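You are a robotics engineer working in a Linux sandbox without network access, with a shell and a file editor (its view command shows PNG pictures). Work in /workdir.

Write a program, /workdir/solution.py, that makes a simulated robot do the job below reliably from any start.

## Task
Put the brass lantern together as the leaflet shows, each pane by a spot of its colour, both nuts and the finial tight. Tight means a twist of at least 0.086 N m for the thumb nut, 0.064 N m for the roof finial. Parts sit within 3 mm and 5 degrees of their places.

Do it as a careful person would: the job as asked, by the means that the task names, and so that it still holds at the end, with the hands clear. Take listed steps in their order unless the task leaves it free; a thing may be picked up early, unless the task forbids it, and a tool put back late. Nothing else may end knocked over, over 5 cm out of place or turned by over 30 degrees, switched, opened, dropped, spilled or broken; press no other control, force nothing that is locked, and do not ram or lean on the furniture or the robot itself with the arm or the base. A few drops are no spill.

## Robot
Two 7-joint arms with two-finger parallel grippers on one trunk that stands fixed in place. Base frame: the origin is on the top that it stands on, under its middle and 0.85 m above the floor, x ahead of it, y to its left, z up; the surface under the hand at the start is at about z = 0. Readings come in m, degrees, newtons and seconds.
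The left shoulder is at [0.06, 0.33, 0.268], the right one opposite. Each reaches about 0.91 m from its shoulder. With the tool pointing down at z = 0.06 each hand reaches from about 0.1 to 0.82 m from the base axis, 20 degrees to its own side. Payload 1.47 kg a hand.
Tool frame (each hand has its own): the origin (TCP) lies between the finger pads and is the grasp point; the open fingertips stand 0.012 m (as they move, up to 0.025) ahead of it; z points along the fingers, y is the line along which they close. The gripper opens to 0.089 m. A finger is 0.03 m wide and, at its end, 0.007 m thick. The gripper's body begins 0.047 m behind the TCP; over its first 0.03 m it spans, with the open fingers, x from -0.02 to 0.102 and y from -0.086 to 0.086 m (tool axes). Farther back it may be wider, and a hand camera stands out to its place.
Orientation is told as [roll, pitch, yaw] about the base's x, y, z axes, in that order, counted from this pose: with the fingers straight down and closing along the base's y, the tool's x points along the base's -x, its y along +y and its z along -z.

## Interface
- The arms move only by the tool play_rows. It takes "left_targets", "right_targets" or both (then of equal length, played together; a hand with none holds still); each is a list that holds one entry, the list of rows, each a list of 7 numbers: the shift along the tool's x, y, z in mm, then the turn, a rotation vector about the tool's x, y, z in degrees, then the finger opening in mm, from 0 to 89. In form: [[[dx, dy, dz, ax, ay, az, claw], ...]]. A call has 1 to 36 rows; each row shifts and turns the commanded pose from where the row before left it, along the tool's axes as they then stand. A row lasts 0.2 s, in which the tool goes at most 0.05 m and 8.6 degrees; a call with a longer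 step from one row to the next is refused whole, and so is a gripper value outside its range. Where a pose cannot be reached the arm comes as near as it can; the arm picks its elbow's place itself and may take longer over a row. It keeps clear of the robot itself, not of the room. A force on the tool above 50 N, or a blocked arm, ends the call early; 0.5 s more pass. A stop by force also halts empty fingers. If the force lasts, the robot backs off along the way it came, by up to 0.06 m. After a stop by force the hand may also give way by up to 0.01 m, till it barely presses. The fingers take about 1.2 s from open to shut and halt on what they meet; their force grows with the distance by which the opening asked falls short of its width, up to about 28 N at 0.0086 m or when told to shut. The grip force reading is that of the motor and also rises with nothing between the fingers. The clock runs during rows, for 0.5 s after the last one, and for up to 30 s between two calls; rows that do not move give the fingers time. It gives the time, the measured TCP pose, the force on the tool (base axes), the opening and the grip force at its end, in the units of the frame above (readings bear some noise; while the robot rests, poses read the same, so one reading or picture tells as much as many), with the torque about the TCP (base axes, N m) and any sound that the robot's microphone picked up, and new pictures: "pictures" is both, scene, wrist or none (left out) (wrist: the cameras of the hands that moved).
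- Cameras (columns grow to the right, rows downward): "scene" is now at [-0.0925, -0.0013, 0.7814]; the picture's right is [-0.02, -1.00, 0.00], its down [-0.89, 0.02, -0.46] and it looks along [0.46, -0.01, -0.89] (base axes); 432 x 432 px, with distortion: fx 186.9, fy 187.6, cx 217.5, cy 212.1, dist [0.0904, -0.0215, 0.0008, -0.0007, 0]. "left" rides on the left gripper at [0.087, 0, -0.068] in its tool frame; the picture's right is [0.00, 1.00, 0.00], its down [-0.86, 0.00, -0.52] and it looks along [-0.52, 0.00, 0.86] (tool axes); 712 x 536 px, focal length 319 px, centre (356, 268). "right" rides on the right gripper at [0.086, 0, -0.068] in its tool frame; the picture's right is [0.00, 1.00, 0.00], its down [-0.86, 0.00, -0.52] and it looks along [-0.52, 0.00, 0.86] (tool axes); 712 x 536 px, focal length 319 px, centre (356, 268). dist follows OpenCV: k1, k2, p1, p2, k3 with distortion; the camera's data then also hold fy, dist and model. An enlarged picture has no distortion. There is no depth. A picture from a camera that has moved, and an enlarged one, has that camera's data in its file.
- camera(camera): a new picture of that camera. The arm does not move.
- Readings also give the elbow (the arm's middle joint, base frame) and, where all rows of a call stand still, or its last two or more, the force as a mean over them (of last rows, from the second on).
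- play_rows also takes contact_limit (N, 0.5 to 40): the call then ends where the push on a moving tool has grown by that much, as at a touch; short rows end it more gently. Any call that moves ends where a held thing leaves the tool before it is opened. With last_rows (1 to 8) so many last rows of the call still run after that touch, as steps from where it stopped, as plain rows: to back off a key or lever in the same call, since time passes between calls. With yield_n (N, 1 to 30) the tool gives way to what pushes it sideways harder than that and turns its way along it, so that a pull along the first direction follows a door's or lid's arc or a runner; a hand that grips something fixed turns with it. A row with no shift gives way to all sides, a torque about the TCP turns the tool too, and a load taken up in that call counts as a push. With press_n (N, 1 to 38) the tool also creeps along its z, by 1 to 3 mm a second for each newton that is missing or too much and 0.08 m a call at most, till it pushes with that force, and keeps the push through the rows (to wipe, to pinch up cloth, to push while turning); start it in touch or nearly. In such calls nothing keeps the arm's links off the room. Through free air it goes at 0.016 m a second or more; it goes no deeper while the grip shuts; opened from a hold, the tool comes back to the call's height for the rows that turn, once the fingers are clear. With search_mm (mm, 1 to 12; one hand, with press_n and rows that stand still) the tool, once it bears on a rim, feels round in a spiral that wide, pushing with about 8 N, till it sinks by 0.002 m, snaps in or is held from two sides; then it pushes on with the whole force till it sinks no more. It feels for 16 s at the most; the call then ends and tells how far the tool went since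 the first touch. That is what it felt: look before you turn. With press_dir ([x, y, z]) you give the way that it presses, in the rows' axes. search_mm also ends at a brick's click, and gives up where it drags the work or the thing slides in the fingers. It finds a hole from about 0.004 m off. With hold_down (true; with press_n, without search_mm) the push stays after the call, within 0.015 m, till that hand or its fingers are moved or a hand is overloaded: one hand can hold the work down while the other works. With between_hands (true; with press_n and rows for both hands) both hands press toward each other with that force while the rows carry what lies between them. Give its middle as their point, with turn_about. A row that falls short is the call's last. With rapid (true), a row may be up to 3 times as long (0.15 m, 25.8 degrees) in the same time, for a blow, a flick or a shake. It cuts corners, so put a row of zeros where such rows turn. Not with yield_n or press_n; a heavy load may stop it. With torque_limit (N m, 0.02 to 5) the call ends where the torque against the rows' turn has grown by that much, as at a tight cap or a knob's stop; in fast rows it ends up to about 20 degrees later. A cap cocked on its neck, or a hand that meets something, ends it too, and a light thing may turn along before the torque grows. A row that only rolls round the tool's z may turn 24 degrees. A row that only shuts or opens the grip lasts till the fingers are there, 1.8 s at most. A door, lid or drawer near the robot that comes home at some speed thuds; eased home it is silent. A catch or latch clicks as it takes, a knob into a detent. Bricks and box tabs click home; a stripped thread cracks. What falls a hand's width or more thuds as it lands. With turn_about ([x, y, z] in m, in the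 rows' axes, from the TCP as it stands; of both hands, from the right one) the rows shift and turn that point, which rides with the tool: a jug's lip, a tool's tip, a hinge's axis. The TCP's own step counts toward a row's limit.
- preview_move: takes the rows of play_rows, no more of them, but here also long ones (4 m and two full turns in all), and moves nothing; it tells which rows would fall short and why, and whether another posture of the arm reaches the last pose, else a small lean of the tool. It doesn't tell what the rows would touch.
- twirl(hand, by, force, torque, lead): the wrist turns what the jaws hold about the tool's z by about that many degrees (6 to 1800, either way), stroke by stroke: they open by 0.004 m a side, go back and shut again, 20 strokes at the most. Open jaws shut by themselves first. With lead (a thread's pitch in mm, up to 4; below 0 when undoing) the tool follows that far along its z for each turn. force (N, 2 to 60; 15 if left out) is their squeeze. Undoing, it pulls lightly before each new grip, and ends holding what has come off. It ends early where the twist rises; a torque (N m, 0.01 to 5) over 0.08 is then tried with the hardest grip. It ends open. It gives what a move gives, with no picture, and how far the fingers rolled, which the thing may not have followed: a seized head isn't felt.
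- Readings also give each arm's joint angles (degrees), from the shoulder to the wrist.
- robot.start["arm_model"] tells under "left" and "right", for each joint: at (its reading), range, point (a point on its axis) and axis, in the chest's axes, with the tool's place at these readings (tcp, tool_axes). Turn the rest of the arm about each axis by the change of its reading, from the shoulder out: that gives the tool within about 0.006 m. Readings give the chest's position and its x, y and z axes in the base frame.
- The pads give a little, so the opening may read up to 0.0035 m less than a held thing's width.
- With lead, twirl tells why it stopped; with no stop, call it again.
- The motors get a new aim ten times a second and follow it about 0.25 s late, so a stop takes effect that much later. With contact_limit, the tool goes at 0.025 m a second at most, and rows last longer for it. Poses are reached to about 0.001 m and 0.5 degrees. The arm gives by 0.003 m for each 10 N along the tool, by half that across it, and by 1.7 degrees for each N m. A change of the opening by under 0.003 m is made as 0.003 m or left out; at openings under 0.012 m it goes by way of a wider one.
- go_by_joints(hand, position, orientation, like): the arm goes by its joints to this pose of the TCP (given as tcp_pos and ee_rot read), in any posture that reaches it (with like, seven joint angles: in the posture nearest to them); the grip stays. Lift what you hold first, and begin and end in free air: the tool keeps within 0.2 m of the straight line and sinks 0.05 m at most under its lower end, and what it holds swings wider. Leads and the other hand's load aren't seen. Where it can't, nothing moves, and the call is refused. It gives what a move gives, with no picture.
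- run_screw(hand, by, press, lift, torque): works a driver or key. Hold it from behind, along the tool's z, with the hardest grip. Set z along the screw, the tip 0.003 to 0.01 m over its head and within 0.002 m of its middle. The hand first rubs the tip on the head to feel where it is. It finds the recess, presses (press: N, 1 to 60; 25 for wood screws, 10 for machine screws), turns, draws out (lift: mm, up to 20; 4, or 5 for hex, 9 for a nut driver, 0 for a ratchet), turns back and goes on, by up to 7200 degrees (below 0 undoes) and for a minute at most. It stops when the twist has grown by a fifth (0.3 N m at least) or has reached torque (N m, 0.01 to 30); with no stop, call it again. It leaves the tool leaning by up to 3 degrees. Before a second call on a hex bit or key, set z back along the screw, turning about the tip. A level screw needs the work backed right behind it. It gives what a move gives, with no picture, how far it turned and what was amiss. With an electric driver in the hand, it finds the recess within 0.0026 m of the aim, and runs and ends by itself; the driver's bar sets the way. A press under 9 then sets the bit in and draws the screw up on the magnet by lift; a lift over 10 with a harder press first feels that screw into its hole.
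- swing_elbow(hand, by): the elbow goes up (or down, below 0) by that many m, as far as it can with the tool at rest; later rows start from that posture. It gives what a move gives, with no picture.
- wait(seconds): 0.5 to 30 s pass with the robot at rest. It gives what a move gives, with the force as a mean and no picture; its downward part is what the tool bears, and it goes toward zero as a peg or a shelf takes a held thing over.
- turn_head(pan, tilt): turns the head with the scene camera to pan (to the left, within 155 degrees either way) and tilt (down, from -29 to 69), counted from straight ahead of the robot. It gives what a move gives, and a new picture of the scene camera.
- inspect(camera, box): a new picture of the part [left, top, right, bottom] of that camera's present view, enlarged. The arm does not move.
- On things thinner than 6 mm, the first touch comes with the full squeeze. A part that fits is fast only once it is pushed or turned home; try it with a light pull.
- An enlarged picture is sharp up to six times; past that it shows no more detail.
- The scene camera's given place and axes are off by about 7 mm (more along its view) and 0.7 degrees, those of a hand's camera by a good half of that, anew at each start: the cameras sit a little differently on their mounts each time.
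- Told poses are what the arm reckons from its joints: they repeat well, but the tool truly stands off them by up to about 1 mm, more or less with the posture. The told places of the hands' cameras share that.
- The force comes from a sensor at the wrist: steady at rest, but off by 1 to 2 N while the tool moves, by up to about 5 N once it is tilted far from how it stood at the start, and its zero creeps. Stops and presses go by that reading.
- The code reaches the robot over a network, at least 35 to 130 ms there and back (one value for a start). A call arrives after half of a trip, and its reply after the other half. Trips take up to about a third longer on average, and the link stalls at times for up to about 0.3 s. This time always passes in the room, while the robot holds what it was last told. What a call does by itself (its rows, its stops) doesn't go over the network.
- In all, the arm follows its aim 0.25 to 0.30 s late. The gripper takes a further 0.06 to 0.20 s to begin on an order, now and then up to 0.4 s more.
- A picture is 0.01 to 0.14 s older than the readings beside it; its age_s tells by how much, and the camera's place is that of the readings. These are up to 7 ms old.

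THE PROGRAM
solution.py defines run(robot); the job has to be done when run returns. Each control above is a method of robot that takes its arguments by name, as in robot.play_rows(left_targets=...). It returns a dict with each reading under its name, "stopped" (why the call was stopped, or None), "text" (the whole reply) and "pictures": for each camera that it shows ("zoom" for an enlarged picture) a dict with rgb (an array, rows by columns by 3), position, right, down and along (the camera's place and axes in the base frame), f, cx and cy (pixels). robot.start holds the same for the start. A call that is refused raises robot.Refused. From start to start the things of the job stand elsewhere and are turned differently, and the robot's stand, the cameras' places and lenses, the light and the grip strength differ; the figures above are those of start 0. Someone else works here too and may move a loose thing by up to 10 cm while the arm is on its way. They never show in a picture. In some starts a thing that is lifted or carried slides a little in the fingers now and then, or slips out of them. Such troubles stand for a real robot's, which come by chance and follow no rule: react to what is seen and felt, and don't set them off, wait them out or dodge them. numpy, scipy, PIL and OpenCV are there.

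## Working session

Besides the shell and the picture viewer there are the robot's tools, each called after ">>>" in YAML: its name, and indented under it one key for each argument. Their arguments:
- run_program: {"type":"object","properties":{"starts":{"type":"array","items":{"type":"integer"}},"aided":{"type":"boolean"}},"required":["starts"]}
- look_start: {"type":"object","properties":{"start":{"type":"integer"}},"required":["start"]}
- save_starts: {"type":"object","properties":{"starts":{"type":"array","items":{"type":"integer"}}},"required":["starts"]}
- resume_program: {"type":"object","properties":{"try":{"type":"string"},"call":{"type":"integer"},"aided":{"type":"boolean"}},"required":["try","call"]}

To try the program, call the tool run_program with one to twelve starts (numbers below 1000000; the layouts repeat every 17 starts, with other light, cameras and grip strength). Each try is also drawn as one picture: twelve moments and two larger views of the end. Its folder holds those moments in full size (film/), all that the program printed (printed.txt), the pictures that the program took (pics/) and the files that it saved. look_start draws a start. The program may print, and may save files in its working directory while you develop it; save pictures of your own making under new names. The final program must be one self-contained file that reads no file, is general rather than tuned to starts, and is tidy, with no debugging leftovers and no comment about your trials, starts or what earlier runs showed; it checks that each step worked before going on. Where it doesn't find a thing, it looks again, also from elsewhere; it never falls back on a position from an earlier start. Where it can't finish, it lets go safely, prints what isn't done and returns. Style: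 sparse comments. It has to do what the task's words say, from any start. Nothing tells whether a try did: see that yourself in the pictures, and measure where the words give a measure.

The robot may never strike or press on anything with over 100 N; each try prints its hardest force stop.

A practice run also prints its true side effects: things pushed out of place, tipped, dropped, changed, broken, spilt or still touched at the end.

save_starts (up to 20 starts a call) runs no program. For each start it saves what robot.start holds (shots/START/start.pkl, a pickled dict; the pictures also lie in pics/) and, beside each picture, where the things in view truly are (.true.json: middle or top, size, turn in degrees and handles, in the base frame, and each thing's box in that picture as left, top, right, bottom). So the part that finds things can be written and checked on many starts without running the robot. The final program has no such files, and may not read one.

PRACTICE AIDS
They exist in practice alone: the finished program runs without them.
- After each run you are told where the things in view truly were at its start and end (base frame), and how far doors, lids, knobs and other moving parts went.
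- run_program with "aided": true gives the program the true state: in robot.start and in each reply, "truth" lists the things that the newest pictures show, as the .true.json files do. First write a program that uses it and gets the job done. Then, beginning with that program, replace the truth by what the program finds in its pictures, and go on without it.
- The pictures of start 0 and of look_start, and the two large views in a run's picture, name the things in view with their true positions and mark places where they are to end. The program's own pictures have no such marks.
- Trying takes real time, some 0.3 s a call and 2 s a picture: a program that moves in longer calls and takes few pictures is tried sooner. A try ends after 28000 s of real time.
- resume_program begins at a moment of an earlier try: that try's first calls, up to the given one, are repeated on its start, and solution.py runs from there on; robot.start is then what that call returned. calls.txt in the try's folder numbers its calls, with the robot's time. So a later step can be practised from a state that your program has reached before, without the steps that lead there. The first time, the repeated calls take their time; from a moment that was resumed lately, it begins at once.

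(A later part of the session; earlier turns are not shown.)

```bash
cd /workdir/dev; cat plan.py
```

```text
from arm import *

# ---------------------------------------------------------------- planning

STANDOFF, LIFT = .045, .02
CLUTTER = .085
RELEASE = 7 * MM
FAR_LIMIT = .125
SLOPES = -50, -30, -15, 0, 10, 15, 20, 30, 35, 45, 55, 70
ROLLS = 0, -12, 12, -24, 24, -35, 35
SLACKS = (6, 0), (3.5, 2)


class Grasp(collections.namedtuple('Grasp', 'pose width cost slack slope roll draw',
                                   defaults=(None, 0, np.zeros(3)))):
    """A tool pose in a part's frame, with `slack` mm beside each open finger.

    One that can stand the part up leans to its top by `slope` degrees. `draw` is the way out from under an overhang.
    """

    @property
    def opening(self):
        return self.width + 2 * self.slack * MM


@functools.cache
def top_grasps(kind):
    if kind is CROWN:
        places = [side(k) @ shift(PANE_CIRCLE) @ spin(a) for k in range(6) for a in (90, -90)]
    elif kind is BASE:
        places = [corner(k) @ spin(a) for k in (0, 3) for a in (90, -90)]
    else:
        places = [spin(a) for a in range(0, 360, 180 if kind.flat else 15)]
    back = shift(z=-fingertip(kind.width - 2 * MM))
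    return [Grasp(P @ shift(z=kind.tip + PAD * np.sin(np.radians(abs(tilt)))) @ frame(turn([0, 1, 0], tilt) @ DOWN) @ back,
                  kind.width, cost + abs(tilt) / 10 + kind.flat * max(tilt - 10, 0) / 8, slack)
            for P in places for tilt in (0, 10, -10, 16, -16, 25, -25, 33, -33) if abs(tilt) <= kind.tilt
            for slack, cost in ((7, 0), (3.5, 2))]


def deepest(T, pose, pads, board):
    """A grasp pushed on along the fingers as far as the ground allows."""
    corners = apply(pose @ T, pads)
    return T @ shift(z=min(((corners[:, 2] - board.level(corners, MM)).min() - 1.5 * MM) / -(pose @ T)[2, 2], .012))


def side_grasps(kind, pose, board):
    """Grasps across a round part at this pose, which has its x axis as high as can be."""
    grasps, reach = [], fingertip(kind.width)
    line, rolls = np.outer(np.arange(*kind.band, MM), UP), ROLLS if abs(pose[2, 2]) < .98 else range(0, 360, 30)
    for slope, roll, (slack, extra) in itertools.product(SLOPES, rolls, SLACKS):
        R = turn(UP, roll) @ turn([0, 1, 0], -90 - slope)
        if (pose[:3, :3] @ R)[2, 2] > -.72:
            continue
        pads = np.vstack([hand_shape(round(kind.width / MM + 2 * gap), 2).points for gap in (0, slack)])
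        lean, options = turn([0, 1, 0], -lean_for(kind, slope)) @ turn(UP, -roll), []
        for along in np.arange(-.01, kind.height + .02, MM):
            T = deepest(frame(R, (0, 0, along)) @ shift(z=-reach), pose, pads, board)
            x, _, z = apply(inv(T), line).T
            touched = line[(np.abs(x) < PAD - MM) & (z < reach - 1.5 * MM), 2]
            if len(touched) > 5:
                stands = (apply(T, pads) @ lean[2]).min() > (kind.shape.points @ lean[2]).min() + 2.5 * MM
                stands = stands and slope + kind.lean > 30
                options.append((not stands, abs(touched.mean() - kind.band.mean()) / .01 + 8 / len(touched), along, T))
        extra += 6 * abs(pose[2, :3] @ R[:, 1])
        for lies, cost, _, T in [min(options), options[0], options[-1]] if options else []:
            grasps += [Grasp(T @ spin(flip), kind.width, cost + extra, slack,
                             None if lies or flip and slope < 50 else slope, roll) for flip in (0, 180)]
    return grasps


def rough_grasps(kind, pose, board):
    """Grasps of a lying part aslant or from end to end, which serve to bring it to a roomier place."""
    grasps, girth = [], kind.shape.points[np.abs(kind.shape.points[:, 0]) < 2 * MM]
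    for skew in range(15, 180, 15) if kind is not CANDLE else ():
        level = turn([0, 1, 0], -90) @ turn(UP, skew)
        span = girth @ level[:, 1]
        ends, width = girth[[span.argmin(), span.argmax()]], np.ptp(span)
        slant = angle(unit(ends[1] - ends[0]), level[:, 1])
        for tilt, aside, (slack, extra) in itertools.product(range(-40, 41, 10), (0, -8, 8), SLACKS) if slant < 30 else ():
            pads = np.vstack([hand_shape(round(width / MM + 2 * gap), 2).points for gap in (0, slack)])
            T = frame(level @ turn([0, 1, 0], tilt), ends.mean(0)) @ shift(aside * MM, 0, -fingertip(width))
            T = deepest(T, pose, pads, board)
            x, _, z = apply(inv(T), ends).T
            if np.abs(x).max() < PAD - 2 * MM and z.max() < fingertip(width) - 3 * MM:
                cost = 2 + extra + (abs(tilt) / 2 + abs(aside) + slant) / 10
                grasps += [Grasp(T @ spin(flip), width, cost, slack) for flip in (0, 180)]
    return grasps


def pane_turns(kind):
    """The four ways in which a pane fills the same place."""
    return [flip @ spin(a) for flip in (np.eye(4), upended(kind)) for a in (0, 180)]


def edge_grasps(kind, slopes, heights, depths):
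    """Grasps of a pane by its long edges, with a corner of the pads at these heights and depths behind its face (mm)."""
    width = 2 * PANE_HALF
    return [Grasp(spin(90) @ shift(kind.width / 2 - depth * MM, 0, height * MM) @ frame(turn([0, 1, 0], -90 - slope))
                  @ shift(-PAD, 0, -fingertip(width)) @ spin(flip), width, 5 / depth + height / 30 - 2 + extra, slack)
            for slope, height, depth, flip, (slack, extra) in itertools.product(slopes, heights, depths, (0, 180), SLACKS)]


def face_grasps(kind, slopes, height):
    """Grasps of a pane by its faces, from over one long edge at this height (mm)."""
    return [Grasp(shift(PANE_HALF - .011, 0, height * MM) @ frame(turn([0, 1, 0], -90 - slope))
                  @ shift(z=.01 - fingertip(kind.width)) @ spin(flip), kind.width, extra, slack)
            for slope, flip, (slack, extra) in itertools.product(slopes, (0, 180), SLACKS)]


@functools.cache
def pane_grasps(kind):
    """Grasps of a fallen pane."""
    grasps = edge_grasps(kind, range(0, 91, 15), (58, 84), (2.4, 3.1, 7, 11))
    grasps += face_grasps(kind, range(0, 76, 15), 82) + face_grasps(kind, (0, 15, 30), 55)
    return [g._replace(pose=S @ g.pose) for g in grasps for S in pane_turns(kind)]


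def lean_for(kind, slope):
    """Tilt at which a part held from the side is set down, so that the hand stays clear of the ground."""
    return np.clip(35 - slope, 0, kind.lean)


def clearance(T, width, points):
    """Least gap between the points and the hand on its way along its z axis to T."""
    p = apply(inv(T), points)
    p = p[(np.abs(p[:, :2]) < .19).all(1) & (p[:, 2] < .1)]
    p[:, 1] = np.abs(p[:, 1])
    low, high = hand_blocks(width).transpose(1, 0, 2)
    low[:, 2], high[0, 2] = -1, high[0, 2] - 4 * MM
    p, low, high = (a.astype(np.float32).T for a in (p, low, high))
    gaps = np.maximum(low[..., None] - p[:, None], p[:, None] - high[..., None]).clip(0)
    return np.sqrt((gaps ** 2).sum(0).min(initial=1))


Choice = collections.namedtuple('Choice', 'cost arm grasp index goal')


class Planner:
    """Finds an arm, a grasp and a goal for one part, clear of the obstacle points."""

    def __init__(self, arms, board, obstacles, shunned, hang=0.):
        self.arms, self.board, self.obstacles, self.shunned = arms, board, obstacles, shunned
        self.height = obstacles[:, 2].max() + .055 + max(hang, .035)
        self.tree = cKDTree(obstacles)
        self.feet = np.vstack([np.linspace(arm.shoulder * [1, 1, 0], arm.shoulder, 14) for arm in arms])
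        self.known = {}

    def beyond(self, points):
        """How far points reach past the board's far edge and past its ends, where the counter is crowded."""
        x, y, _ = apply(inv(self.board.pose), points).T
        return x - self.board.half[0], np.abs(y) - self.board.half[1]

    def trespass(self, points, margin):
        """Cost of having points near or past the board's far edge, below the tops of the things there."""
        return max((self.beyond(points)[0] - np.interp(points[:, 2], [.2, .26], [0, .09])).max() + margin, 0) / .012

    def hand_cost(self, T, width, opening):
        key = (T[:3] + 1e-6).round(4).tobytes(), opening
            corners = np.vstack([apply(T, hand_shape(round(w / MM)).points) for w in (width, opening)])
            cost, (far, aside) = np.inf, self.beyond(corners)
            if (corners[:, 2] - self.board.level(corners, 0)).min() > .5 * MM and far.max() < FAR_LIMIT:
                close = self.obstacles[self.tree.query_ball_point(apply(T, [.02, 0, -.06]), .17)]
                gap = min(clearance(T, opening, close), clearance(T, opening, self.feet) - .06)
                if gap > 1.5 * MM:
                    cost = (4 * max(1 - gap / .015, 0) ** 2 + max(3.5 * MM - gap, 0) / (.3 * MM)
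                            + max(self.trespass(corners - back * T[:3, 2], .01) for back in (0, STANDOFF))
                            + np.minimum(aside - .08, CLUTTER - corners[:, 2]).clip(0).max() / .01)
            self.known[key] = cost

    def room(self, arm, T, joints):
        links = arm.links(joints)
        far, aside = self.beyond(links)
        gaps = [links[:, 2] - np.interp(aside, [0, .05], [BOARD_TOP, CLUTTER]), self.tree.query(links)[0],
                np.interp(links[:, 2], [.17, .27], [.065, FAR_LIMIT]) - far]
        return min(min(map(np.min, gaps)) - LINK, arm.room(T, joints))

    def reach(self, arm, T):
        """Cost of having this arm at T, and the step by which it rises from there."""
        key = (T[:3] + 1e-6).round(4).tobytes(), arm
            self.known[key], back = (np.inf, None), T @ shift(z=-STANDOFF)
            low = arm.solve(T)
            if low is not None and self.room(arm, T, low) > 0 and (middle := arm.solve(back, low)) is not None:
                postures = [(T, low), (back, middle)]
                postures += [arm.way_up(P, joints, self.height, 0) for P, joints in postures]
                if all(postures) and (gap := min(self.room(arm, *posture) for posture in postures)) > 0:
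                    cost = (3 * max(1 - gap / .03, 0) + ((np.linalg.norm((T[:3, 3] - arm.shoulder)[:2]) - .38) / .2) ** 2
                            + self.trespass(arm.links(middle)[8:], LINK) + strain(low)
                            + sum(7 for other, P in self.shunned if other is arm and near(P, T, .02, 20)))
                    self.known[key] = cost, (postures[2][0] - T)[:3, 3]

    def goal(self, arm, grasp, goals, limit=np.inf):
        """Cost and index of the cheapest of the (cost, pose of the part) goals."""
        choice = None
        for index, (cost, pose) in enumerate(goals):
            T = pose @ grasp.pose
            if cost < limit:
                cost += self.hand_cost(T, grasp.width, grasp.width + RELEASE)
            if cost < limit:
                cost += self.reach(arm, T)[0]
            if cost < limit:
                limit, choice = cost, index
        return limit, choice

    def taking(self, arm, part, grasp):
        """Cost of reaching a part and of getting it out, and the grasp with the way out."""
        T, cloud = part.pose @ grasp.pose, part.cloud[::4] + LIFT * UP
        cost, along = self.reach(arm, T)[0], unit(part.pose[:3, 2] * [1, 1, 0])

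        def gap(start, step):
            return min(self.tree.query(cloud + start + step * share, distance_upper_bound=.01)[0].min()
                       for share in np.linspace(.07, 1, 12))

        fallen = part.kind.flat and not racked(part.kind, part.pose)
        for length in (0, .04, -.04, .07, -.07) if fallen and cost < np.inf else (0,):
            draw = along * length
            more, step = self.reach(arm, shift(*draw) @ T)
            if more < np.inf and gap(draw, step) > 4 * MM and (not length or gap(0, draw) > 1.5 * MM):
                squeeze = self.hand_cost(shift(*draw + LIFT * UP) @ T, grasp.width, grasp.width) if length else 0
                if squeeze < np.inf:
                    return max(cost, more) + squeeze + abs(length) / .02, grasp._replace(draw=draw)
        return np.inf, grasp

    def pick(self, part, grasps, goals, busy, least=np.inf):
        """The cheapest choice of an arm, a grasp and one of goals(grasp) that costs less than `least`, or None."""
        order, choice = itertools.count(), None
        picks = [(grasp.cost + self.hand_cost(part.pose @ grasp.pose, grasp.width, grasp.opening)
                  + .5 * (arm is not busy), next(order), arm, grasp, False) for grasp in grasps for arm in self.arms]
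        heapq.heapify(picks)
        while picks and picks[0][0] + 1.5 < least:
            cost, _, arm, grasp, reached = heapq.heappop(picks)
            if not reached:
                more, grasp = self.taking(arm, part, grasp)
                heapq.heappush(picks, (cost + more, next(order), arm, grasp, True))
                continue
            rest, index = self.goal(arm, grasp, goals(grasp), least - cost)
            if index is not None:
                least = cost + rest
                choice = Choice(least, arm, grasp, index, goals(grasp)[index][1])
        return choice

    def access(self, T, width):
        """Cost of taking a part with the hand at T."""
        return self.hand_cost(T, width, width + .012) + min(self.reach(arm, T)[0] for arm in self.arms)

    def spots(self, origin, reserved, room=.035, count=14):
        """Free places on the board as (cost, point), the roomy and near ones first."""
        x, y = (np.arange(.03 - half, half - .029, .01) for half in self.board.half)
        points = apply(self.board.pose, [(a, b, BOARD_TOP) for a in x for b in y])
        taken = np.vstack([self.obstacles[self.obstacles[:, 2] > BOARD_TOP + MM], *reserved])
        free = cKDTree(taken[:, :2]).query(points[:, :2])[0]
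        cost = np.linalg.norm(points - origin, axis=1) / .3 + 3 * np.maximum(1 - (free - room) / .04, 0)
        cost += np.where(free > room, 0, np.inf) + np.maximum(.05 - self.board.inside(points), 0) / .02
        found = []
        while len(found) < count and cost.min() < np.inf:
            found.append((cost.min(), points[cost.argmin()]))
            cost[np.linalg.norm(points - found[-1][1], axis=1) < .03] = np.inf
        return found
```

```bash
cd /workdir/dev; cat arm.py
```

```text
from find import *

# ---------------------------------------------------------------- the arms

SHUT = 0.
WIDE = 89 * MM
PAD, LINK = 16 * MM, .05
TOUCH = 4.


class Setback(Exception):
    """A step did not go as planned."""


class OutOfReach(Setback):
    """The arm could not do what was asked of it."""


def told(reply, words):
    return words in (reply['stopped'] or '')


def fingertip(width):
    """How far the fingertips stand ahead of the TCP."""
    return np.sqrt(.055 ** 2 - (width / 2 - .0089) ** 2) - .03


def hand_blocks(width):
    """Blocks that hold one half of the hand, each as (low, high) corners in the tool frame."""
    y, z = width / 2, fingertip(width)
    return np.array([[(-PAD, y, z - .04), (PAD, y + .0065, z)],
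                     [(-.009, y, z - .04), (.009, y + .0135, z - .009)],
                     [(-.012, y - .002, z - .06), (.012, y + .022, z - .036)],
                     [(-.012, y - .002, z - .07), (.012, y + .036, z - .048)],
                     [(-.015, 0, z - .1), (.015, .056 + .34 * width, z - .06)],
                     [(-.028, 0, -.08), (.028, .05, -.047)],
                     [(-.039, 0, -.2), (.039, .05, -.07)],
                     [(-.06, 0, -.13), (0, .02, -.086)],
                     [(0, 0, -.11), (.11, .022, -.06)]])


def strain(joints):
    """Cost of a posture with the elbow folded tight or swung aside, or with the wrist near the end of its roll."""
    return joints[2] ** 2 + joints[4] ** 2 / 2 + 300 * max(joints[3] - 2.96, 0) + 3 * max(abs(joints[6]) - 2.5, 0)


@functools.cache
def hand_shape(width_mm, blocks=9):
    halves = hand_blocks(width_mm * MM)[:blocks].transpose(0, 2, 1) / MM
    return Shape(*(box(x, ys, z) for x, y, z in halves for ys in (y, -y[::-1])))


class Arm:
    def __init__(self, robot, name):
        self.robot, self.name, self.side = robot, name, 1 if name == 'left' else -1
        model = robot.start['arm_model'][name]
        chest = frame(np.transpose(robot.start['chest axes']), robot.start['chest position'])
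        self.zero, self.limits = np.radians(model['at']), np.radians(model['range']).T + [[.07], [-.07]]
        self.points, self.axes = apply(chest, model['point']), unit(model['axis']) @ chest[:3, :3].T
        self.home = chest @ frame(Rotation.from_matrix(np.transpose(model['tool_axes'])).as_matrix(), model['tcp'])
        self.shoulder = self.points[1]
        self.rest = frame(tool_axes(160 * self.side), self.shoulder + [-.12, .45 * self.side, .2])
        _, points, axes = self.forward(self.solve(self.rest))
        idle = np.vstack([np.linspace(points[1] * [1, 1, 0], points[1], 12), np.linspace(points[1], points[2], 12),
                          points[1] + np.outer([-.055, .055], axes[1])])
        self.others = cKDTree(np.vstack([idle * [1, -1, 1], np.linspace([-.07, 0, 0], [-.11, 0, .8], 20)]))
        self.mount, self.white = np.eye(4), None
        self.aim, self.claw, self.holding = np.eye(4), WIDE, None
        self.read(robot.start)
        self.camera = inv(self.pose) @ camera_pose(robot.start['pictures'][name])

    def forward(self, joints):
        """Tool pose, and a point and the direction of each joint's axis."""
        R, t, points, axes = np.eye(3), np.zeros(3), [], []
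        turns = Rotation.from_rotvec(self.axes * (joints - self.zero)[:, None]).as_matrix()
        for step, point, axis in zip(turns, self.points, self.axes):
            points.append(R @ point + t)
            axes.append(R @ axis)
            R, t = R @ step, t + R @ (point - step @ point)
        return frame(R, t) @ self.home, np.array(points), np.array(axes)

    def solve(self, T, seed=None):
        """Joint angles that reach T, or None. The elbow is up, or swung aside where that helps close to the foot."""
        if seed is not None:
            return self.settle(T, seed)
        azimuth = heading(T[:3, 3] - .2 * T[:3, 2] - self.shoulder)
        roll, found = self.side * (heading(align(T[:3, 2], -UP) @ T[:3, 0]) - azimuth), []
        for swing in (0, 1, -1) if np.linalg.norm((T[:3, 3] - self.shoulder)[:2]) < .2 else (0,):
            seed = np.array([-self.side * azimuth, -20, 0, 120, 0, 70, roll]) + swing * np.array([-50, -20, 65, 40, 45, 0, -33])
            if (joints := self.settle(T, np.radians(wrap(seed)))) is not None:
                found.append(joints)
                if strain(joints) < .5:
                    break
        return min(found, key=strain, default=None)

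    def settle(self, T, seed):
        """Joint angles near the seed that reach T, or None."""
        joints, liked = seed.copy(), np.array([0, 0, 1.1, 0, .8, 0, 0]) * np.round(seed[2] / 1.2)
        for _ in range(60):
            P, points, axes = self.forward(joints)
            error = np.r_[(T - P)[:3, 3], .3 * Rotation.from_matrix(T[:3, :3] @ P[:3, :3].T).as_rotvec()]
            J = np.vstack([np.cross(axes, P[:3, 3] - points).T, .3 * axes.T])
            inverse = J.T @ np.linalg.inv(J @ J.T + 1e-4 * np.eye(6))
            step = inverse @ error - (np.eye(7) - inverse @ J) @ ((joints - liked) * [0, 0, .5, 0, .15, 0, 0])
            joints += step * min(1, .3 / np.abs(step).max())
            joints[:6] = joints[:6].clip(*self.limits[:, :6])
            if np.abs(step).max() < .003:
                break
        joints[6] = np.radians(wrap(np.degrees(joints[6])))
        return joints if np.linalg.norm(error) < MM and abs(joints[6]) < self.limits[1, 6] else None

    def links(self, joints):
        """Middles of the spheres that hold the wrist and the forearm."""
        T, points, axes = self.forward(joints)
        wrist, elbow = points[5], points[3]
        line = [apply(T, [0, 0, -.16]), points[6], wrist, wrist - axes[4] * (axes[4] @ (wrist - elbow)), elbow]
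        return np.vstack([*(np.linspace(a, b, 8) for a, b in zip(line, line[1:])), wrist + np.outer([-.05, .05], axes[5])])

    def room(self, T, joints):
        """The gap left to the robot's own body, to the other arm at rest and to the ends of the elbow and the wrist."""
        hand = apply(T, hand_shape(60).points)
        own = np.linalg.norm(np.c_[(hand - self.shoulder)[:, :2], np.maximum(.2 - hand[:, 2], 0)], axis=1)
        return min(self.others.query(self.links(joints))[0].min() - LINK - .11, self.others.query(hand)[0].min() - .1,
                   own.min() - .08, (joints[3] - .7) / 10, (3.05 - joints[3]) / 8,
                   (self.limits[1, 6] - .1 - abs(joints[6])) / 5)

    def way_up(self, T, joints, height, margin=-.015):
        """Pose and joints to which the hand can rise from T, straight up or else back along its fingers; or None."""
        for way in (UP, -T[:3, 2]):
            if way[2] > .72:
                P = shift(*way * max(height - T[2, 3], 0) / way[2]) @ T
                high = self.solve(P, joints)
                if high is not None and abs(high[6] - joints[6]) < 1 and self.room(P, high) > margin:
                    return P, high

    def read(self, reply):
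        roll, pitch, yaw = reply[self.name + '_ee_rot']
        self.pose = frame(tool_axes(yaw, pitch, roll), reply[self.name + '_tcp_pos'])
        self.width, self.joints = reply[self.name + '_width'], np.radians(reply[self.name + '_joint angles'])
        self.force = np.array(reply[self.name + '_ft_force'])
        if reply['stopped'] or not near(self.aim, self.pose, 1.5 * MM, 1):
            self.aim = self.pose
        if self.holding and (self.width < max(self.holding - 8 * MM, .4 * MM) or told(reply, 'left the tool')):
            self.holding = None
            raise Setback('the part slipped out of the fingers')
        return reply

    def call(self, control, **arguments):
        try:
            return self.read(getattr(self.robot, control)(**arguments))
        except self.robot.Refused as refusal:
            self.aim = self.pose
            raise OutOfReach(str(refusal))

    def play(self, steps, **options):
        rows = [[*(step[:3] / MM), *np.degrees(step[3:]), self.claw / MM] for step in steps]
        return self.call('play_rows', **{self.name + '_targets': [np.array(rows).tolist()]}, **options)

    def line(self, *targets, pace=.03, touch=None):
        """Go straight from target to target. With `touch` (N), stop at a contact and return False."""
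        poses = [self.aim]
        for T in targets:
            start, whole = poses[-1], untwist(inv(poses[-1]) @ T)
            count = int(max(np.linalg.norm(whole[:3]) / pace, np.degrees(np.linalg.norm(whole[3:])) / 7) + .99)
            poses += [start @ twist(whole * (k + 1) / count) for k in range(count)]
        for k in range(0, len(poses) - 1, 36):
            part = poses[k:k + 37]
            self.aim = part[-1]
            reply = self.play([untwist(inv(a) @ b) for a, b in zip(part, part[1:])],
                              **({'contact_limit': touch} if touch else {}))
            if reply['stopped'] and touch:
                return False
            if reply['stopped']:
                raise Setback(reply['stopped'])
            if not near(self.pose, part[-1], 6 * MM):
                log('short', [(k, v) for k, v in reply.items() if not k.startswith(('left_', 'right_', 'chest', 'head', 'text', 'pict', 'stopped', 't'))], np.degrees(self.joints), self.pose[:3, 3], part[-1][:3, 3], self.force)
                raise OutOfReach('the arm fell short')
        return True

    def rise(self, height):
        """Go up to this height; where the arm can't go straight, back out along the fingers or make for its mid range."""
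        for attempt in range(12):
            left, inward = height - self.aim[2, 3], self.shoulder + [.27, -.15 * self.side, 0] - self.aim[:3, 3]
            if left < 5 * MM:
                return
            detours = self.aim @ shift(z=-min(left, .05)), shift(*unit(inward[:2]) * left / 2, left) @ self.aim
            with contextlib.suppress(OutOfReach):
                if attempt % 3:
                    self.line(detours[attempt % 3 - 1], pace=.005, touch=TOUCH)
                elif top := self.way_up(self.aim, self.joints, height):
                    self.line(top[0])
        raise OutOfReach('the hand cannot get clear')

    def jump(self, T, joints):
        self.aim = T
        angles = Rotation.from_matrix(T[:3, :3] @ DOWN).as_euler('xyz', degrees=True)
        reply = self.call('go_by_joints', hand=self.name, position=T[:3, 3].tolist(), orientation=angles.tolist(),
                          like=np.degrees(joints).tolist())
        if reply['stopped']:
            raise Setback(reply['stopped'])

    def fingers(self, opening):
        self.claw, self.holding = min(opening, WIDE), None
        self.play([np.zeros(6)])

    def view(self, box):
        picture = self.robot.inspect(camera=self.name, box=box)['pictures']['zoom']
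        view = View(picture, self.mount, [(hand_shape(round(self.width / MM), 6), self.pose)])
        if self.white is None:
            self.white = white_of(view)
        view.masks = paints(view, self.white)
        return view

    def zoom(self, points, margin=12 * MM):
        """An enlarged picture of the place where these points are."""
        camera = self.robot.start['pictures'][self.name]
        p = apply(inv(self.pose @ self.camera @ self.mount), points)
        centre, depth = np.array([camera['cx'], camera['cy']]), p[:, 2:].clip(.03)
        low, high = ((p[:, :2] - margin) / depth).min(0), ((p[:, :2] + margin) / depth).max(0)
        half = centre * np.clip(((high - low) / 2 * camera['f'] / centre).max(), 1 / 6, 1)
        middle = ((low + high) / 2 * camera['f'] + centre).clip(half, 2 * centre - half)
        return self.view(np.r_[middle - half, middle + half].round().astype(int).tolist())
```

```bash
cd /workdir/dev; cat parts.py; cat vis.py
```

```text
from vis import *

# ---------------------------------------------------------------- the kit

BOARD_TOP = 12 * MM
ROD_CIRCLE, PANE_CIRCLE, SPOT_CIRCLE = 66 * MM, 57.2 * MM, 37 * MM
FLOOR, CROWN_SEAT, ROOF_SEAT, SHORT_ROD_TOP, ROD_TOP = 16 * MM, 91 * MM, 99 * MM, 104 * MM, 126 * MM
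ROOF_PLATE, NECK_TOP, STUD_TOP = 14.3 * MM, 64.3 * MM, 74.6 * MM
PANE_HALF, RACK_TOP = 22 * MM, 14 * MM
PITCH, THREAD = 1., 6 * MM
COLOURS = ('red', 'green', 'blue')


def corner(k):
    return spin(60 * k) @ shift(ROD_CIRCLE)


def side(k):
    return spin(60 * k + 30)


def base_solids():
    solids = [lathe([(81, 0), (81, 4.8)], 6), lathe([(78.2, 4.8), (78.2, 16)], 6),
              lathe([(22, 16), (22, 21.5), (19, 21.5), (17.8, 20.3), (17.8, 16.1)], 24)]
    for k in range(6):
        tip = [(2.85, 124.4), (2, 125.6)] if k % 3 == 0 else [(2.85, 100.5), (1, 103.9)]
        solids.append(placed(lathe([(2.85, 16), *tip], 10), corner(k)))
        solids += [placed(box(x, (-22.1, 22.1), (16, 21.7)), side(k)) for x in ((49.2, 53.4), (61.4, 65.4))]
        solids.append(placed(circle(8.85, 16), side(k) @ shift(SPOT_CIRCLE)))
    return solids


def crown_solids():
    boss = lathe([(3.9, 0), (9.5, 0), (9.5, 8), (3.9, 8), (3.9, .1)], 14)
    bars = [box(x, (-27, 27), (0, 8)) for x in ((46.5, 52.5), (61.7, 67.7))]
    return [placed(boss, corner(k)) for k in range(6)] + [placed(bar, side(k)) for k in range(6) for bar in bars]


def roof_solids():
    dome = [(38 * np.cos(t), 14.3 + 35.6 * np.sin(t)) for t in np.linspace(0, 1.28, 6)]
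    return [lathe([(76.6, 0), (76.6, 11.3)], 6), lathe([(78, 11.3), (78, 14.3)], 6), lathe(dome, 24),
            lathe([(11, 48.4), (11, 64.3)]), lathe([(2.9, 64.3), (2.9, 73.4), (1.7, 74.6)], 10),
            *(placed(circle(4.1, 14.3), corner(k)) for k in (0, 3))]


def pane_solids():
    rings = [box((-x, x), (-y, y), [z])[0] for x, y, z in ((20.8, .8, 0), (22, 2, 2.7), (22, 2, 90.3), (20.8, .8, 93))]
    lines = [(-20, 2.7), (20, 2.7), (20, 90.3), (-20, 90.3)], [(0, 22.5), (12.3, 46.5), (0, 70.5), (-12.3, 46.5)]
    return [(np.vstack(rings), lathe([(1, 0)] * 4, 4)[1]),
            *((np.array([(x, y, z) for x, z in line]) * MM, []) for line in lines for y in (-2, 2))]


def rests(elevations, step, sweep=360):
    """Orientations in which to look for a part: its axis at these elevations, turned about the vertical."""
    return [turn(UP, yaw) @ turn([1, 0, 0], 90 - up) for up in elevations for yaw in range(0, sweep, step)]


class Kind:
    """A type of part, with its sizes in mm.

    It is gripped across `width` within the `band` of heights above its foot; from above, the fingertips come down to
    the height `tip`, leaning by `tilt` degrees at most. It rights itself from a tilt of `lean` degrees and looks the same every `symmetry` degrees.
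    """

    def __init__(self, name, solids, orientations, width=0, band=(0, 0), tip=0, tilt=0, lean=0, symmetry=0,
                 reversible=False, paint='brass'):
        self.name, self.shape, self.orientations, self.paint = name, Shape(*solids), orientations, paint
        self.width, self.band, self.tip, self.lean = width * MM, np.array(band) * MM, tip * MM, lean
        self.tilt, self.symmetry, self.reversible = tilt, symmetry, reversible
        self.height = self.shape.points[:, 2].max()
        self.radius = np.linalg.norm(self.shape.points[:, :2], axis=1).max()
        self.middle, self.large, self.flat = np.array([0, 0, self.height / 2]), self.radius > .05, paint in COLOURS


def upended(kind):
    return shift(z=kind.height) @ frame(DOWN)


ANY_WAY = [[np.eye(3)] + rests([55], 45) + rests([0], 15) + rests([25, -25], 30)]
LEVEL = [rests([90], 6, 60)]
BASE = Kind('base', base_solids(), LEVEL, 5.7, tip=96, symmetry=180)
ROOF = Kind('roof', roof_solids(), LEVEL, 22, tip=51, symmetry=180)
CROWN = Kind('crown', crown_solids(), LEVEL, 21.2, tip=1.5, symmetry=60, reversible=True)
CUP = Kind('cup', [lathe([(17, 0), (17, 24), (13.3, 24), (11.75, 22.4), (11.75, 3.5)], 24)], ANY_WAY,
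           34, (0, 24), 10, tilt=16, lean=15)
CANDLE = Kind('candle', [lathe([(11, 0), (11, 50)], 24), lathe([(.6, 50), (.6, 57)], 6)], ANY_WAY,
              22, (0, 50), 28, tilt=25, lean=3, paint='wax')
COLUMN = Kind('column', [lathe([(3.6, 8), (3.6, 1), (4.5, 0), (7.45, 0), (7.45, 5.5), (6.3, 8.6), (6.3, 29.5),
                                (7.5, 37.5), (6.3, 45.5), (6.3, 66.4), (7.45, 69.5), (7.45, 75), (4.5, 75),
                                (3.6, 74), (3.6, 67)], 16)],
              [[np.eye(3)], rests([0], 10, 180) + rests([20], 15)], 15, (33, 75), 54, tilt=25, reversible=True)
NUT = Kind('nut', [lathe([(3, 4), (3, 0), (10.35, 0), (10.35, 16), (6.5, 21), (1.95, 26)], 24)], ANY_WAY,
           20.6, (0, 16), 6, lean=22)
FINIAL = Kind('finial', [lathe([(3.3, 4), (3.3, 0), (9, 0), (9, 12.25)], 24),
                         lathe([(9, 12.25), (14.45, 17.2), (14.45, 28.4), (5.65, 35.4)], 24),
                         lathe([(5.65, 35.4), (2, 44.7)], 24)], ANY_WAY, 28.9, (17, 28), 12, lean=6)
FALLEN = rests([0], 10, 180) + rests([60, 25], 15) + [R @ turn(UP, 90) for R in rests([0], 10, 180)]
PANES = {colour: Kind(colour + ' pane', pane_solids(), [rests([90], 10, 180), FALLEN], 4, (0, 93), 82,
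                      tilt=33, symmetry=180, reversible=True, paint=colour) for colour in COLOURS}
SMALL = [*PANES.values(), COLUMN, CUP, FINIAL, NUT, CANDLE]
TORQUES = {NUT: .15, FINIAL: .12}
KIT = [BASE, ROOF, CROWN, *SMALL, *PANES.values(), *[COLUMN] * 5, NUT]
ROD_TIPS = Shape(*(placed(lathe([(2.85, 107), (2.85, 124.4), (2, 125.6)], 10), corner(k)) for k in (0, 3)))
ROOF_HOLES = Shape(*(placed(lathe([(4.1, 14.3), (4.1, 14.4)]), corner(k)) for k in (0, 3)))
STUD = Shape(lathe([(2.85, -10), (2.85, -1.3), (2, 0)], 16))
RACK = Shape(*(box((-25, 25), (y - 3, y + 3), (0, 14)) for y in (-5.5, 5.5)))
PEG = Shape(lathe([(3, 0), (3, 6), (1, 9)], 8))
RAILS = Shape(*(box((x - 5, x + 5), (-78, 78), (-8, 0)) for x in (-27, 27)))
import collections
import contextlib
import functools
import heapq
import itertools

import cv2
import numpy as np
from scipy.linalg import block_diag
from scipy.optimize import least_squares, minimize
from scipy.spatial import cKDTree
from scipy.spatial.transform import Rotation

MM = 1e-3
UP = np.array([0., 0., 1.])
DOWN = np.diag([-1., 1., -1.])


# ---------------------------------------------------------------- geometry

def unit(v):
    v = np.asarray(v, float)
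    return v / (np.linalg.norm(v, axis=-1, keepdims=True) + 1e-12)


def turn(axis, degrees):
    return Rotation.from_rotvec(unit(axis) * np.radians(degrees)).as_matrix()


def frame(R=np.eye(3), p=(0, 0, 0)):
    T = np.eye(4)
    T[:3, :3], T[:3, 3] = R, p
    return T


def shift(x=0., y=0., z=0.):
    return frame(p=(x, y, z))


def spin(degrees):
    return frame(turn(UP, degrees))


def inv(T):
    return frame(T[:3, :3].T, -T[:3, :3].T @ T[:3, 3])


def apply(T, points):
    return np.asarray(points, float) @ T[:3, :3].T + T[:3, 3]


def twist(v):
    return frame(Rotation.from_rotvec(v[3:]).as_matrix(), v[:3])


def untwist(T):
    return np.r_[T[:3, 3], Rotation.from_matrix(T[:3, :3]).as_rotvec()]


def heading(v):
    return np.degrees(np.arctan2(v[1], v[0]))


def bearing(degrees):
    return turn(UP, degrees)[:, 0]


def wrap(degrees):
    return (degrees + 180) % 360 - 180


def angle(a, b):
    return np.degrees(np.arccos(np.clip(unit(a) @ unit(b), -1, 1)))


def apart(A, B):
    """Distance and angle between two poses."""
    step = untwist(inv(A) @ B)
    return np.linalg.norm(step[:3]), np.degrees(np.linalg.norm(step[3:]))


def near(A, B, distance, degrees=180):
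    off, turned = apart(A, B)
    return off < distance and turned <= degrees


def align(a, b):
    """The shortest rotation that takes direction a to direction b."""
    axis = np.cross(a, b)
    return turn(axis if np.linalg.norm(axis) > 1e-9 else np.cross(a, [.8, .6, 0]), angle(a, b))


def tool_axes(yaw, pitch=0., roll=0.):
    return Rotation.from_euler('xyz', [roll, pitch, yaw], degrees=True).as_matrix() @ DOWN


def spread(mm, degrees):
    """Standard deviations of a pose along and about its own axes."""
    return np.r_[np.broadcast_to(mm, 3) * MM, np.radians(np.broadcast_to(degrees, 3))]


# ---------------------------------------------------------------- shapes (mm)

def lathe(profile, sides=20):
    """Solid of revolution from (radius, height) pairs, foot first."""
    a = np.arange(sides) * 2 * np.pi / sides
    points = np.array([(r * np.cos(t), r * np.sin(t), z) for r, z in profile for t in a])
    faces = [list(range(sides))[::-1], list(range(len(points) - sides, len(points)))]
    for k, i in itertools.product(range(0, len(points) - sides, sides), range(sides)):
        j = (i + 1) % sides
        faces.append([k + i, k + j, k + sides + j, k + sides + i])
    return points * MM, faces


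def box(x, y, z):
    points = [(x[i], y[j], h) for h in z for i, j in ((0, 0), (1, 0), (1, 1), (0, 1))]
    return np.array(points) * MM, lathe([(1, 0), (1, 1)], 4)[1]


def circle(radius, z, sides=20):
    return lathe([(radius, z)], sides)[0], []


def placed(solid, T):
    return apply(T, solid[0]), solid[1]


class Shape:
    """Solids and painted rings, with the edges that a camera can see of them."""

    def __init__(self, *solids):
        self.solids = solids
        ends, normals, triangles = [], [], []
        for points, faces in solids:
            if not faces:
                ends += list(zip(points, np.roll(points, 1, 0)))
                normals += [(UP, -UP)] * len(points)
            beside = {}
            for face in faces:
                corners = points[face]
                normal = unit(np.cross(corners - corners[0], np.roll(corners, -1, 0) - corners[0]).sum(0) * 1e6)
                triangles += [corners[[0, i, i + 1]] for i in range(1, len(face) - 1)]
                for pair in zip(face, face[1:] + face[:1]):
                    beside.setdefault(tuple(sorted(pair)), []).append(normal)
            ends += [points[list(pair)] for pair in beside]
            normals += list(beside.values())
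        self.ends, self.normals, self.triangles = np.array(ends), np.array(normals), np.array(triangles)
        self.crease = (self.normals[:, 0] * self.normals[:, 1]).sum(1) < .8
        self.points = np.vstack([points for points, _ in solids])
        a, b, c = self.triangles.transpose(1, 0, 2)
        area = np.linalg.norm(np.cross(b - a, c - a), axis=1)
        random = np.random.default_rng(0)
        count = int(area.sum() / (2 * MM) ** 2) + 1
        cloud = np.einsum('ij,ijk->ik', random.dirichlet(np.ones(3), count),
                          self.triangles[random.choice(len(area), count, p=area / area.sum())])
        cloud = np.vstack([self.points, cloud])
        self.cloud = cloud[np.unique((cloud / (4 * MM)).round(), axis=0, return_index=True)[1]]


def hidden(eye, points, triangles):
    a, b, c = (triangles - eye).transpose(1, 0, 2)
    volume = (a * np.cross(b, c)).sum(1)
    front = volume < -1e-14
    a, b, c, volume = a[front], b[front], c[front], volume[front, None]
    rays = (points - eye).astype(np.float32)
    u, v, w = (rays @ (np.cross(p, q) / volume).T.astype(np.float32) for p, q in ((b, c), (c, a), (a, b)))
    beyond = 1 + .5 * MM / np.linalg.norm(rays, axis=1, keepdims=True)
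    return ((np.minimum(np.minimum(u, v), w) >= 0) & (u + v + w > beyond)).any(1)


# ---------------------------------------------------------------- pictures

def camera_pose(picture):
    axes = np.transpose([picture['right'], picture['down'], picture['along']])
    return frame(Rotation.from_matrix(axes).as_matrix(), picture['position'])


class View:
    """A picture with its camera pose and the (shape, pose) pairs that block its sight."""

    def __init__(self, picture, mount=np.eye(4), blockers=()):
        self.told = camera_pose(picture)
        self.pose = self.told @ mount
        self.f, self.centre = picture['f'], np.array([picture['cx'], picture['cy']]) - .5
        self.rgb = np.asarray(picture['rgb'])
        self.size = np.array(self.rgb.shape[1::-1])
        self.blockers = blockers
        smooth = cv2.GaussianBlur(self.rgb.astype(np.float32), (0, 0), 1.)
        light = cv2.GaussianBlur(smooth, (0, 0), 2.5) + 25
        dx, dy = (cv2.Scharr(smooth, -1, *d) / (32 * light) for d in ((1, 0), (0, 1)))
        dx, dy = (np.dstack([g.mean(2), g[..., 0] - g[..., 1], 1.5 * (g[..., 1] - g[..., 2])]) for g in (dx, dy))
        self.tensor = np.dstack([(dx * dx).sum(2), (dx * dy).sum(2), (dy * dy).sum(2)])
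        self.noise = max(2.5 * np.sqrt(np.median(self.tensor[..., 0] + self.tensor[..., 2])), .012)

    @property
    def eye(self):
        return self.pose[:3, 3]

    def project(self, points):
        p = apply(inv(self.pose), points)
        return p[..., :2] / np.maximum(p[..., 2:], MM) * self.f + self.centre

    def ground(self, pixels, z):
        p = (np.asarray(pixels, float) - self.centre) / self.f
        rays = np.concatenate([p, np.ones_like(p[..., :1])], -1) @ self.pose[:3, :3].T
        return self.eye + rays * (z - self.eye[2]) / np.minimum(rays[..., 2:], -.05)

    def pixel_size(self, point):
        return max(apply(inv(self.pose), point)[2], .02) / self.f

    def shows(self, points, margin=2):
        pixels = self.project(points)
        return ((pixels > margin) & (pixels < self.size - 1 - margin)).all(-1)

    def outline(self, shape, T, count=700, others=()):
        """Points on the visible edges, and the strokes that they stand for, in the shape's own frame."""
        eye = apply(inv(T), self.eye)
        facing = ((eye - shape.ends[:, :1]) * shape.normals).sum(2) > 0
        ends = shape.ends[(facing[:, 0] != facing[:, 1]) | shape.crease & facing.any(1)]
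        pixels = self.project(apply(T, ends)).clip(-self.size, 2 * self.size)
        length = np.r_[0, np.cumsum(np.linalg.norm(pixels[:, 1] - pixels[:, 0], axis=1) + 1e-9)]
        step = max(length[-1] / count, 2.)
        index, part = np.divmod(np.interp(np.arange(step / 2, length[-1], step), length, np.arange(len(length))), 1)
        ends = ends[index.astype(int)]
        points = ends[:, 0] + part[:, None] * (ends[:, 1] - ends[:, 0])
        world = apply(T, points)
        keep = self.shows(world, 4)
        blockers = np.vstack([apply(P, s.triangles) for s, P in ((shape, T), *self.blockers, *others)])
        keep[keep] = ~hidden(self.eye, world[keep], blockers)
        return points[keep], unit(ends[keep, 1] - ends[keep, 0]) * step * self.pixel_size(T[:3, 3])

    def across(self, points, strokes):
        pixels = self.project(points)
        along = unit(self.project(points + strokes) - pixels)
        return pixels, along[:, ::-1] * [1, -1]

    def strength(self, pixels, normals):
        """Contrast across edges with these normals, in units of the picture's noise."""
        at = pixels.astype(np.float32)
        xx, xy, yy = cv2.remap(self.tensor, at[..., 0], at[..., 1], cv2.INTER_LINEAR).transpose(2, 0, 1)
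        x, y = normals[..., 0], normals[..., 1]
        across = xx * x * x + 2 * xy * x * y + yy * y * y
        return np.sqrt(np.maximum(across - 3 * (xx + yy - across), 0)) / self.noise

    def edges(self, pixels, normals, reach):
        """Offsets of the picture's edges along each normal, and how clear each is."""
        steps = np.arange(-reach - 1, reach + 2.)
        g = self.strength(pixels[:, None] + steps[:, None] * normals[:, None], normals[:, None])
        left, mid, right = g[:, :-2], g[:, 1:-1], g[:, 2:]
        peak = (mid > left) & (mid >= right)
        offsets = steps[1:-1] + peak * (right - left) / (2 * (2 * mid - left - right).clip(1e-6))
        return offsets, peak * mid ** 2 / (mid ** 2 + 2)


Fit = collections.namedtuple('Fit', 'pose share merit')


def fit(shape, T, views, prior, reach=4 * MM, others=(), pivot=np.eye(4), level=None, count=500):
    """Pose near T at which the shape's edges meet the pictures' edges, the share of them that do, and a merit.

    The merit is the length of the edges that are borne out, less a charge for all of them.
    `prior` is the spread of T in the frame `pivot`; `level` gives the height of the ground that the shape rests on.
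    Each view may be off by a small slip of its own, most of all in depth.
    """
    R, expected = pivot[:3, :3].T, T
    slack = [np.block([[R, R @ np.cross(np.eye(3), pivot[:3, 3]).T], [0 * R, R]]) / prior[:, None]]
    for view in views:
        ray = (T[:3, 3] - view.eye) * .12 * MM / np.ptp(shape.points, axis=0).mean() * 2
        slack.append(np.linalg.inv(np.linalg.cholesky((.3 * MM) ** 2 * np.eye(3) + np.outer(ray, ray))))
    slips, stiffness = np.zeros((len(views), 3)), block_diag(*slack)
    for scale in (1, .4, .15, 0):
        found, lengths = [], []
        for k, view in enumerate(views):
            P, pixel = shift(*slips[k]) @ T, view.pixel_size(T[:3, 3])
            points, strokes = view.outline(shape, P, count, others)
            if len(points) > 10:
                fine = max(.12 * MM / pixel, .8)
                width = max(reach * scale / pixel, 2.5 * fine)
                pixels, normals = view.across(apply(P, points), strokes @ T[:3, :3].T)
                edges = view.edges(pixels, normals, int(1.5 * width) + 1)
                found.append((k, points, pixels, normals, width, fine, *edges))
                lengths.append(np.linalg.norm(strokes, axis=1))
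        if not found:
            return Fit(T, 0., -1.)
        for narrow in (.7, .6, .5, .4, .35, .3):
            strain = np.r_[untwist(inv(expected @ pivot) @ T @ pivot) / prior,
                           np.concatenate([s @ slip for s, slip in zip(slack[1:], slips)])]
            H, g, hits = stiffness.T @ stiffness, -stiffness.T @ strain, []
            for k, points, pixels, normals, width, fine, offsets, clear in found:
                view, sigma = views[k], max(width * narrow, fine)
                C = inv(view.pose) @ shift(*slips[k]) @ T
                p = apply(C, points)
                gap = offsets - ((p[:, :2] / p[:, 2:] * view.f + view.centre - pixels) * normals).sum(1)[:, None]
                odds = clear * np.exp(-.5 * (gap / sigma) ** 2)
                share = odds / (odds.sum(1, keepdims=True) + .15)
                d = np.c_[normals, -(normals * p[:, :2]).sum(1) / p[:, 2]] * view.f / p[:, 2:] @ C[:3, :3]
                J = np.c_[d, np.cross(points, d), np.kron(np.eye(len(views))[k], d @ T[:3, :3].T)]
                trust = min(1, 60 / len(points)) / sigma ** 2
                H += trust * (J.T * share.sum(1)) @ J
                g += trust * J.T @ (share * gap).sum(1)
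                hits.append((clear * np.exp(-.5 * (gap / (1.5 * fine)) ** 2)).max(1))
            if level is not None:
                world = apply(T, shape.cloud)
                ground = level(world)
                gaps = ground - world[:, 2]
                sigma = .5 * MM + .15 * np.ptp(ground) + .2 * abs(gaps.max())
                J = np.r_[T[2, :3], np.cross(shape.cloud[gaps > gaps.max() - MM].mean(0), T[2, :3])] / sigma
                H[:6, :6] += np.outer(J, J)
                g[:6] += J * gaps.max() / sigma
            step = np.linalg.solve(H, g)
            T, slips = T @ twist(step[:6]), slips + step[6:].reshape(-1, 3)
    hits = np.concatenate(hits)
    return Fit(T, hits.mean(), (hits - .35) @ np.concatenate(lengths))


def best(fits):
    return max(fits, key=lambda f: f.merit)
```

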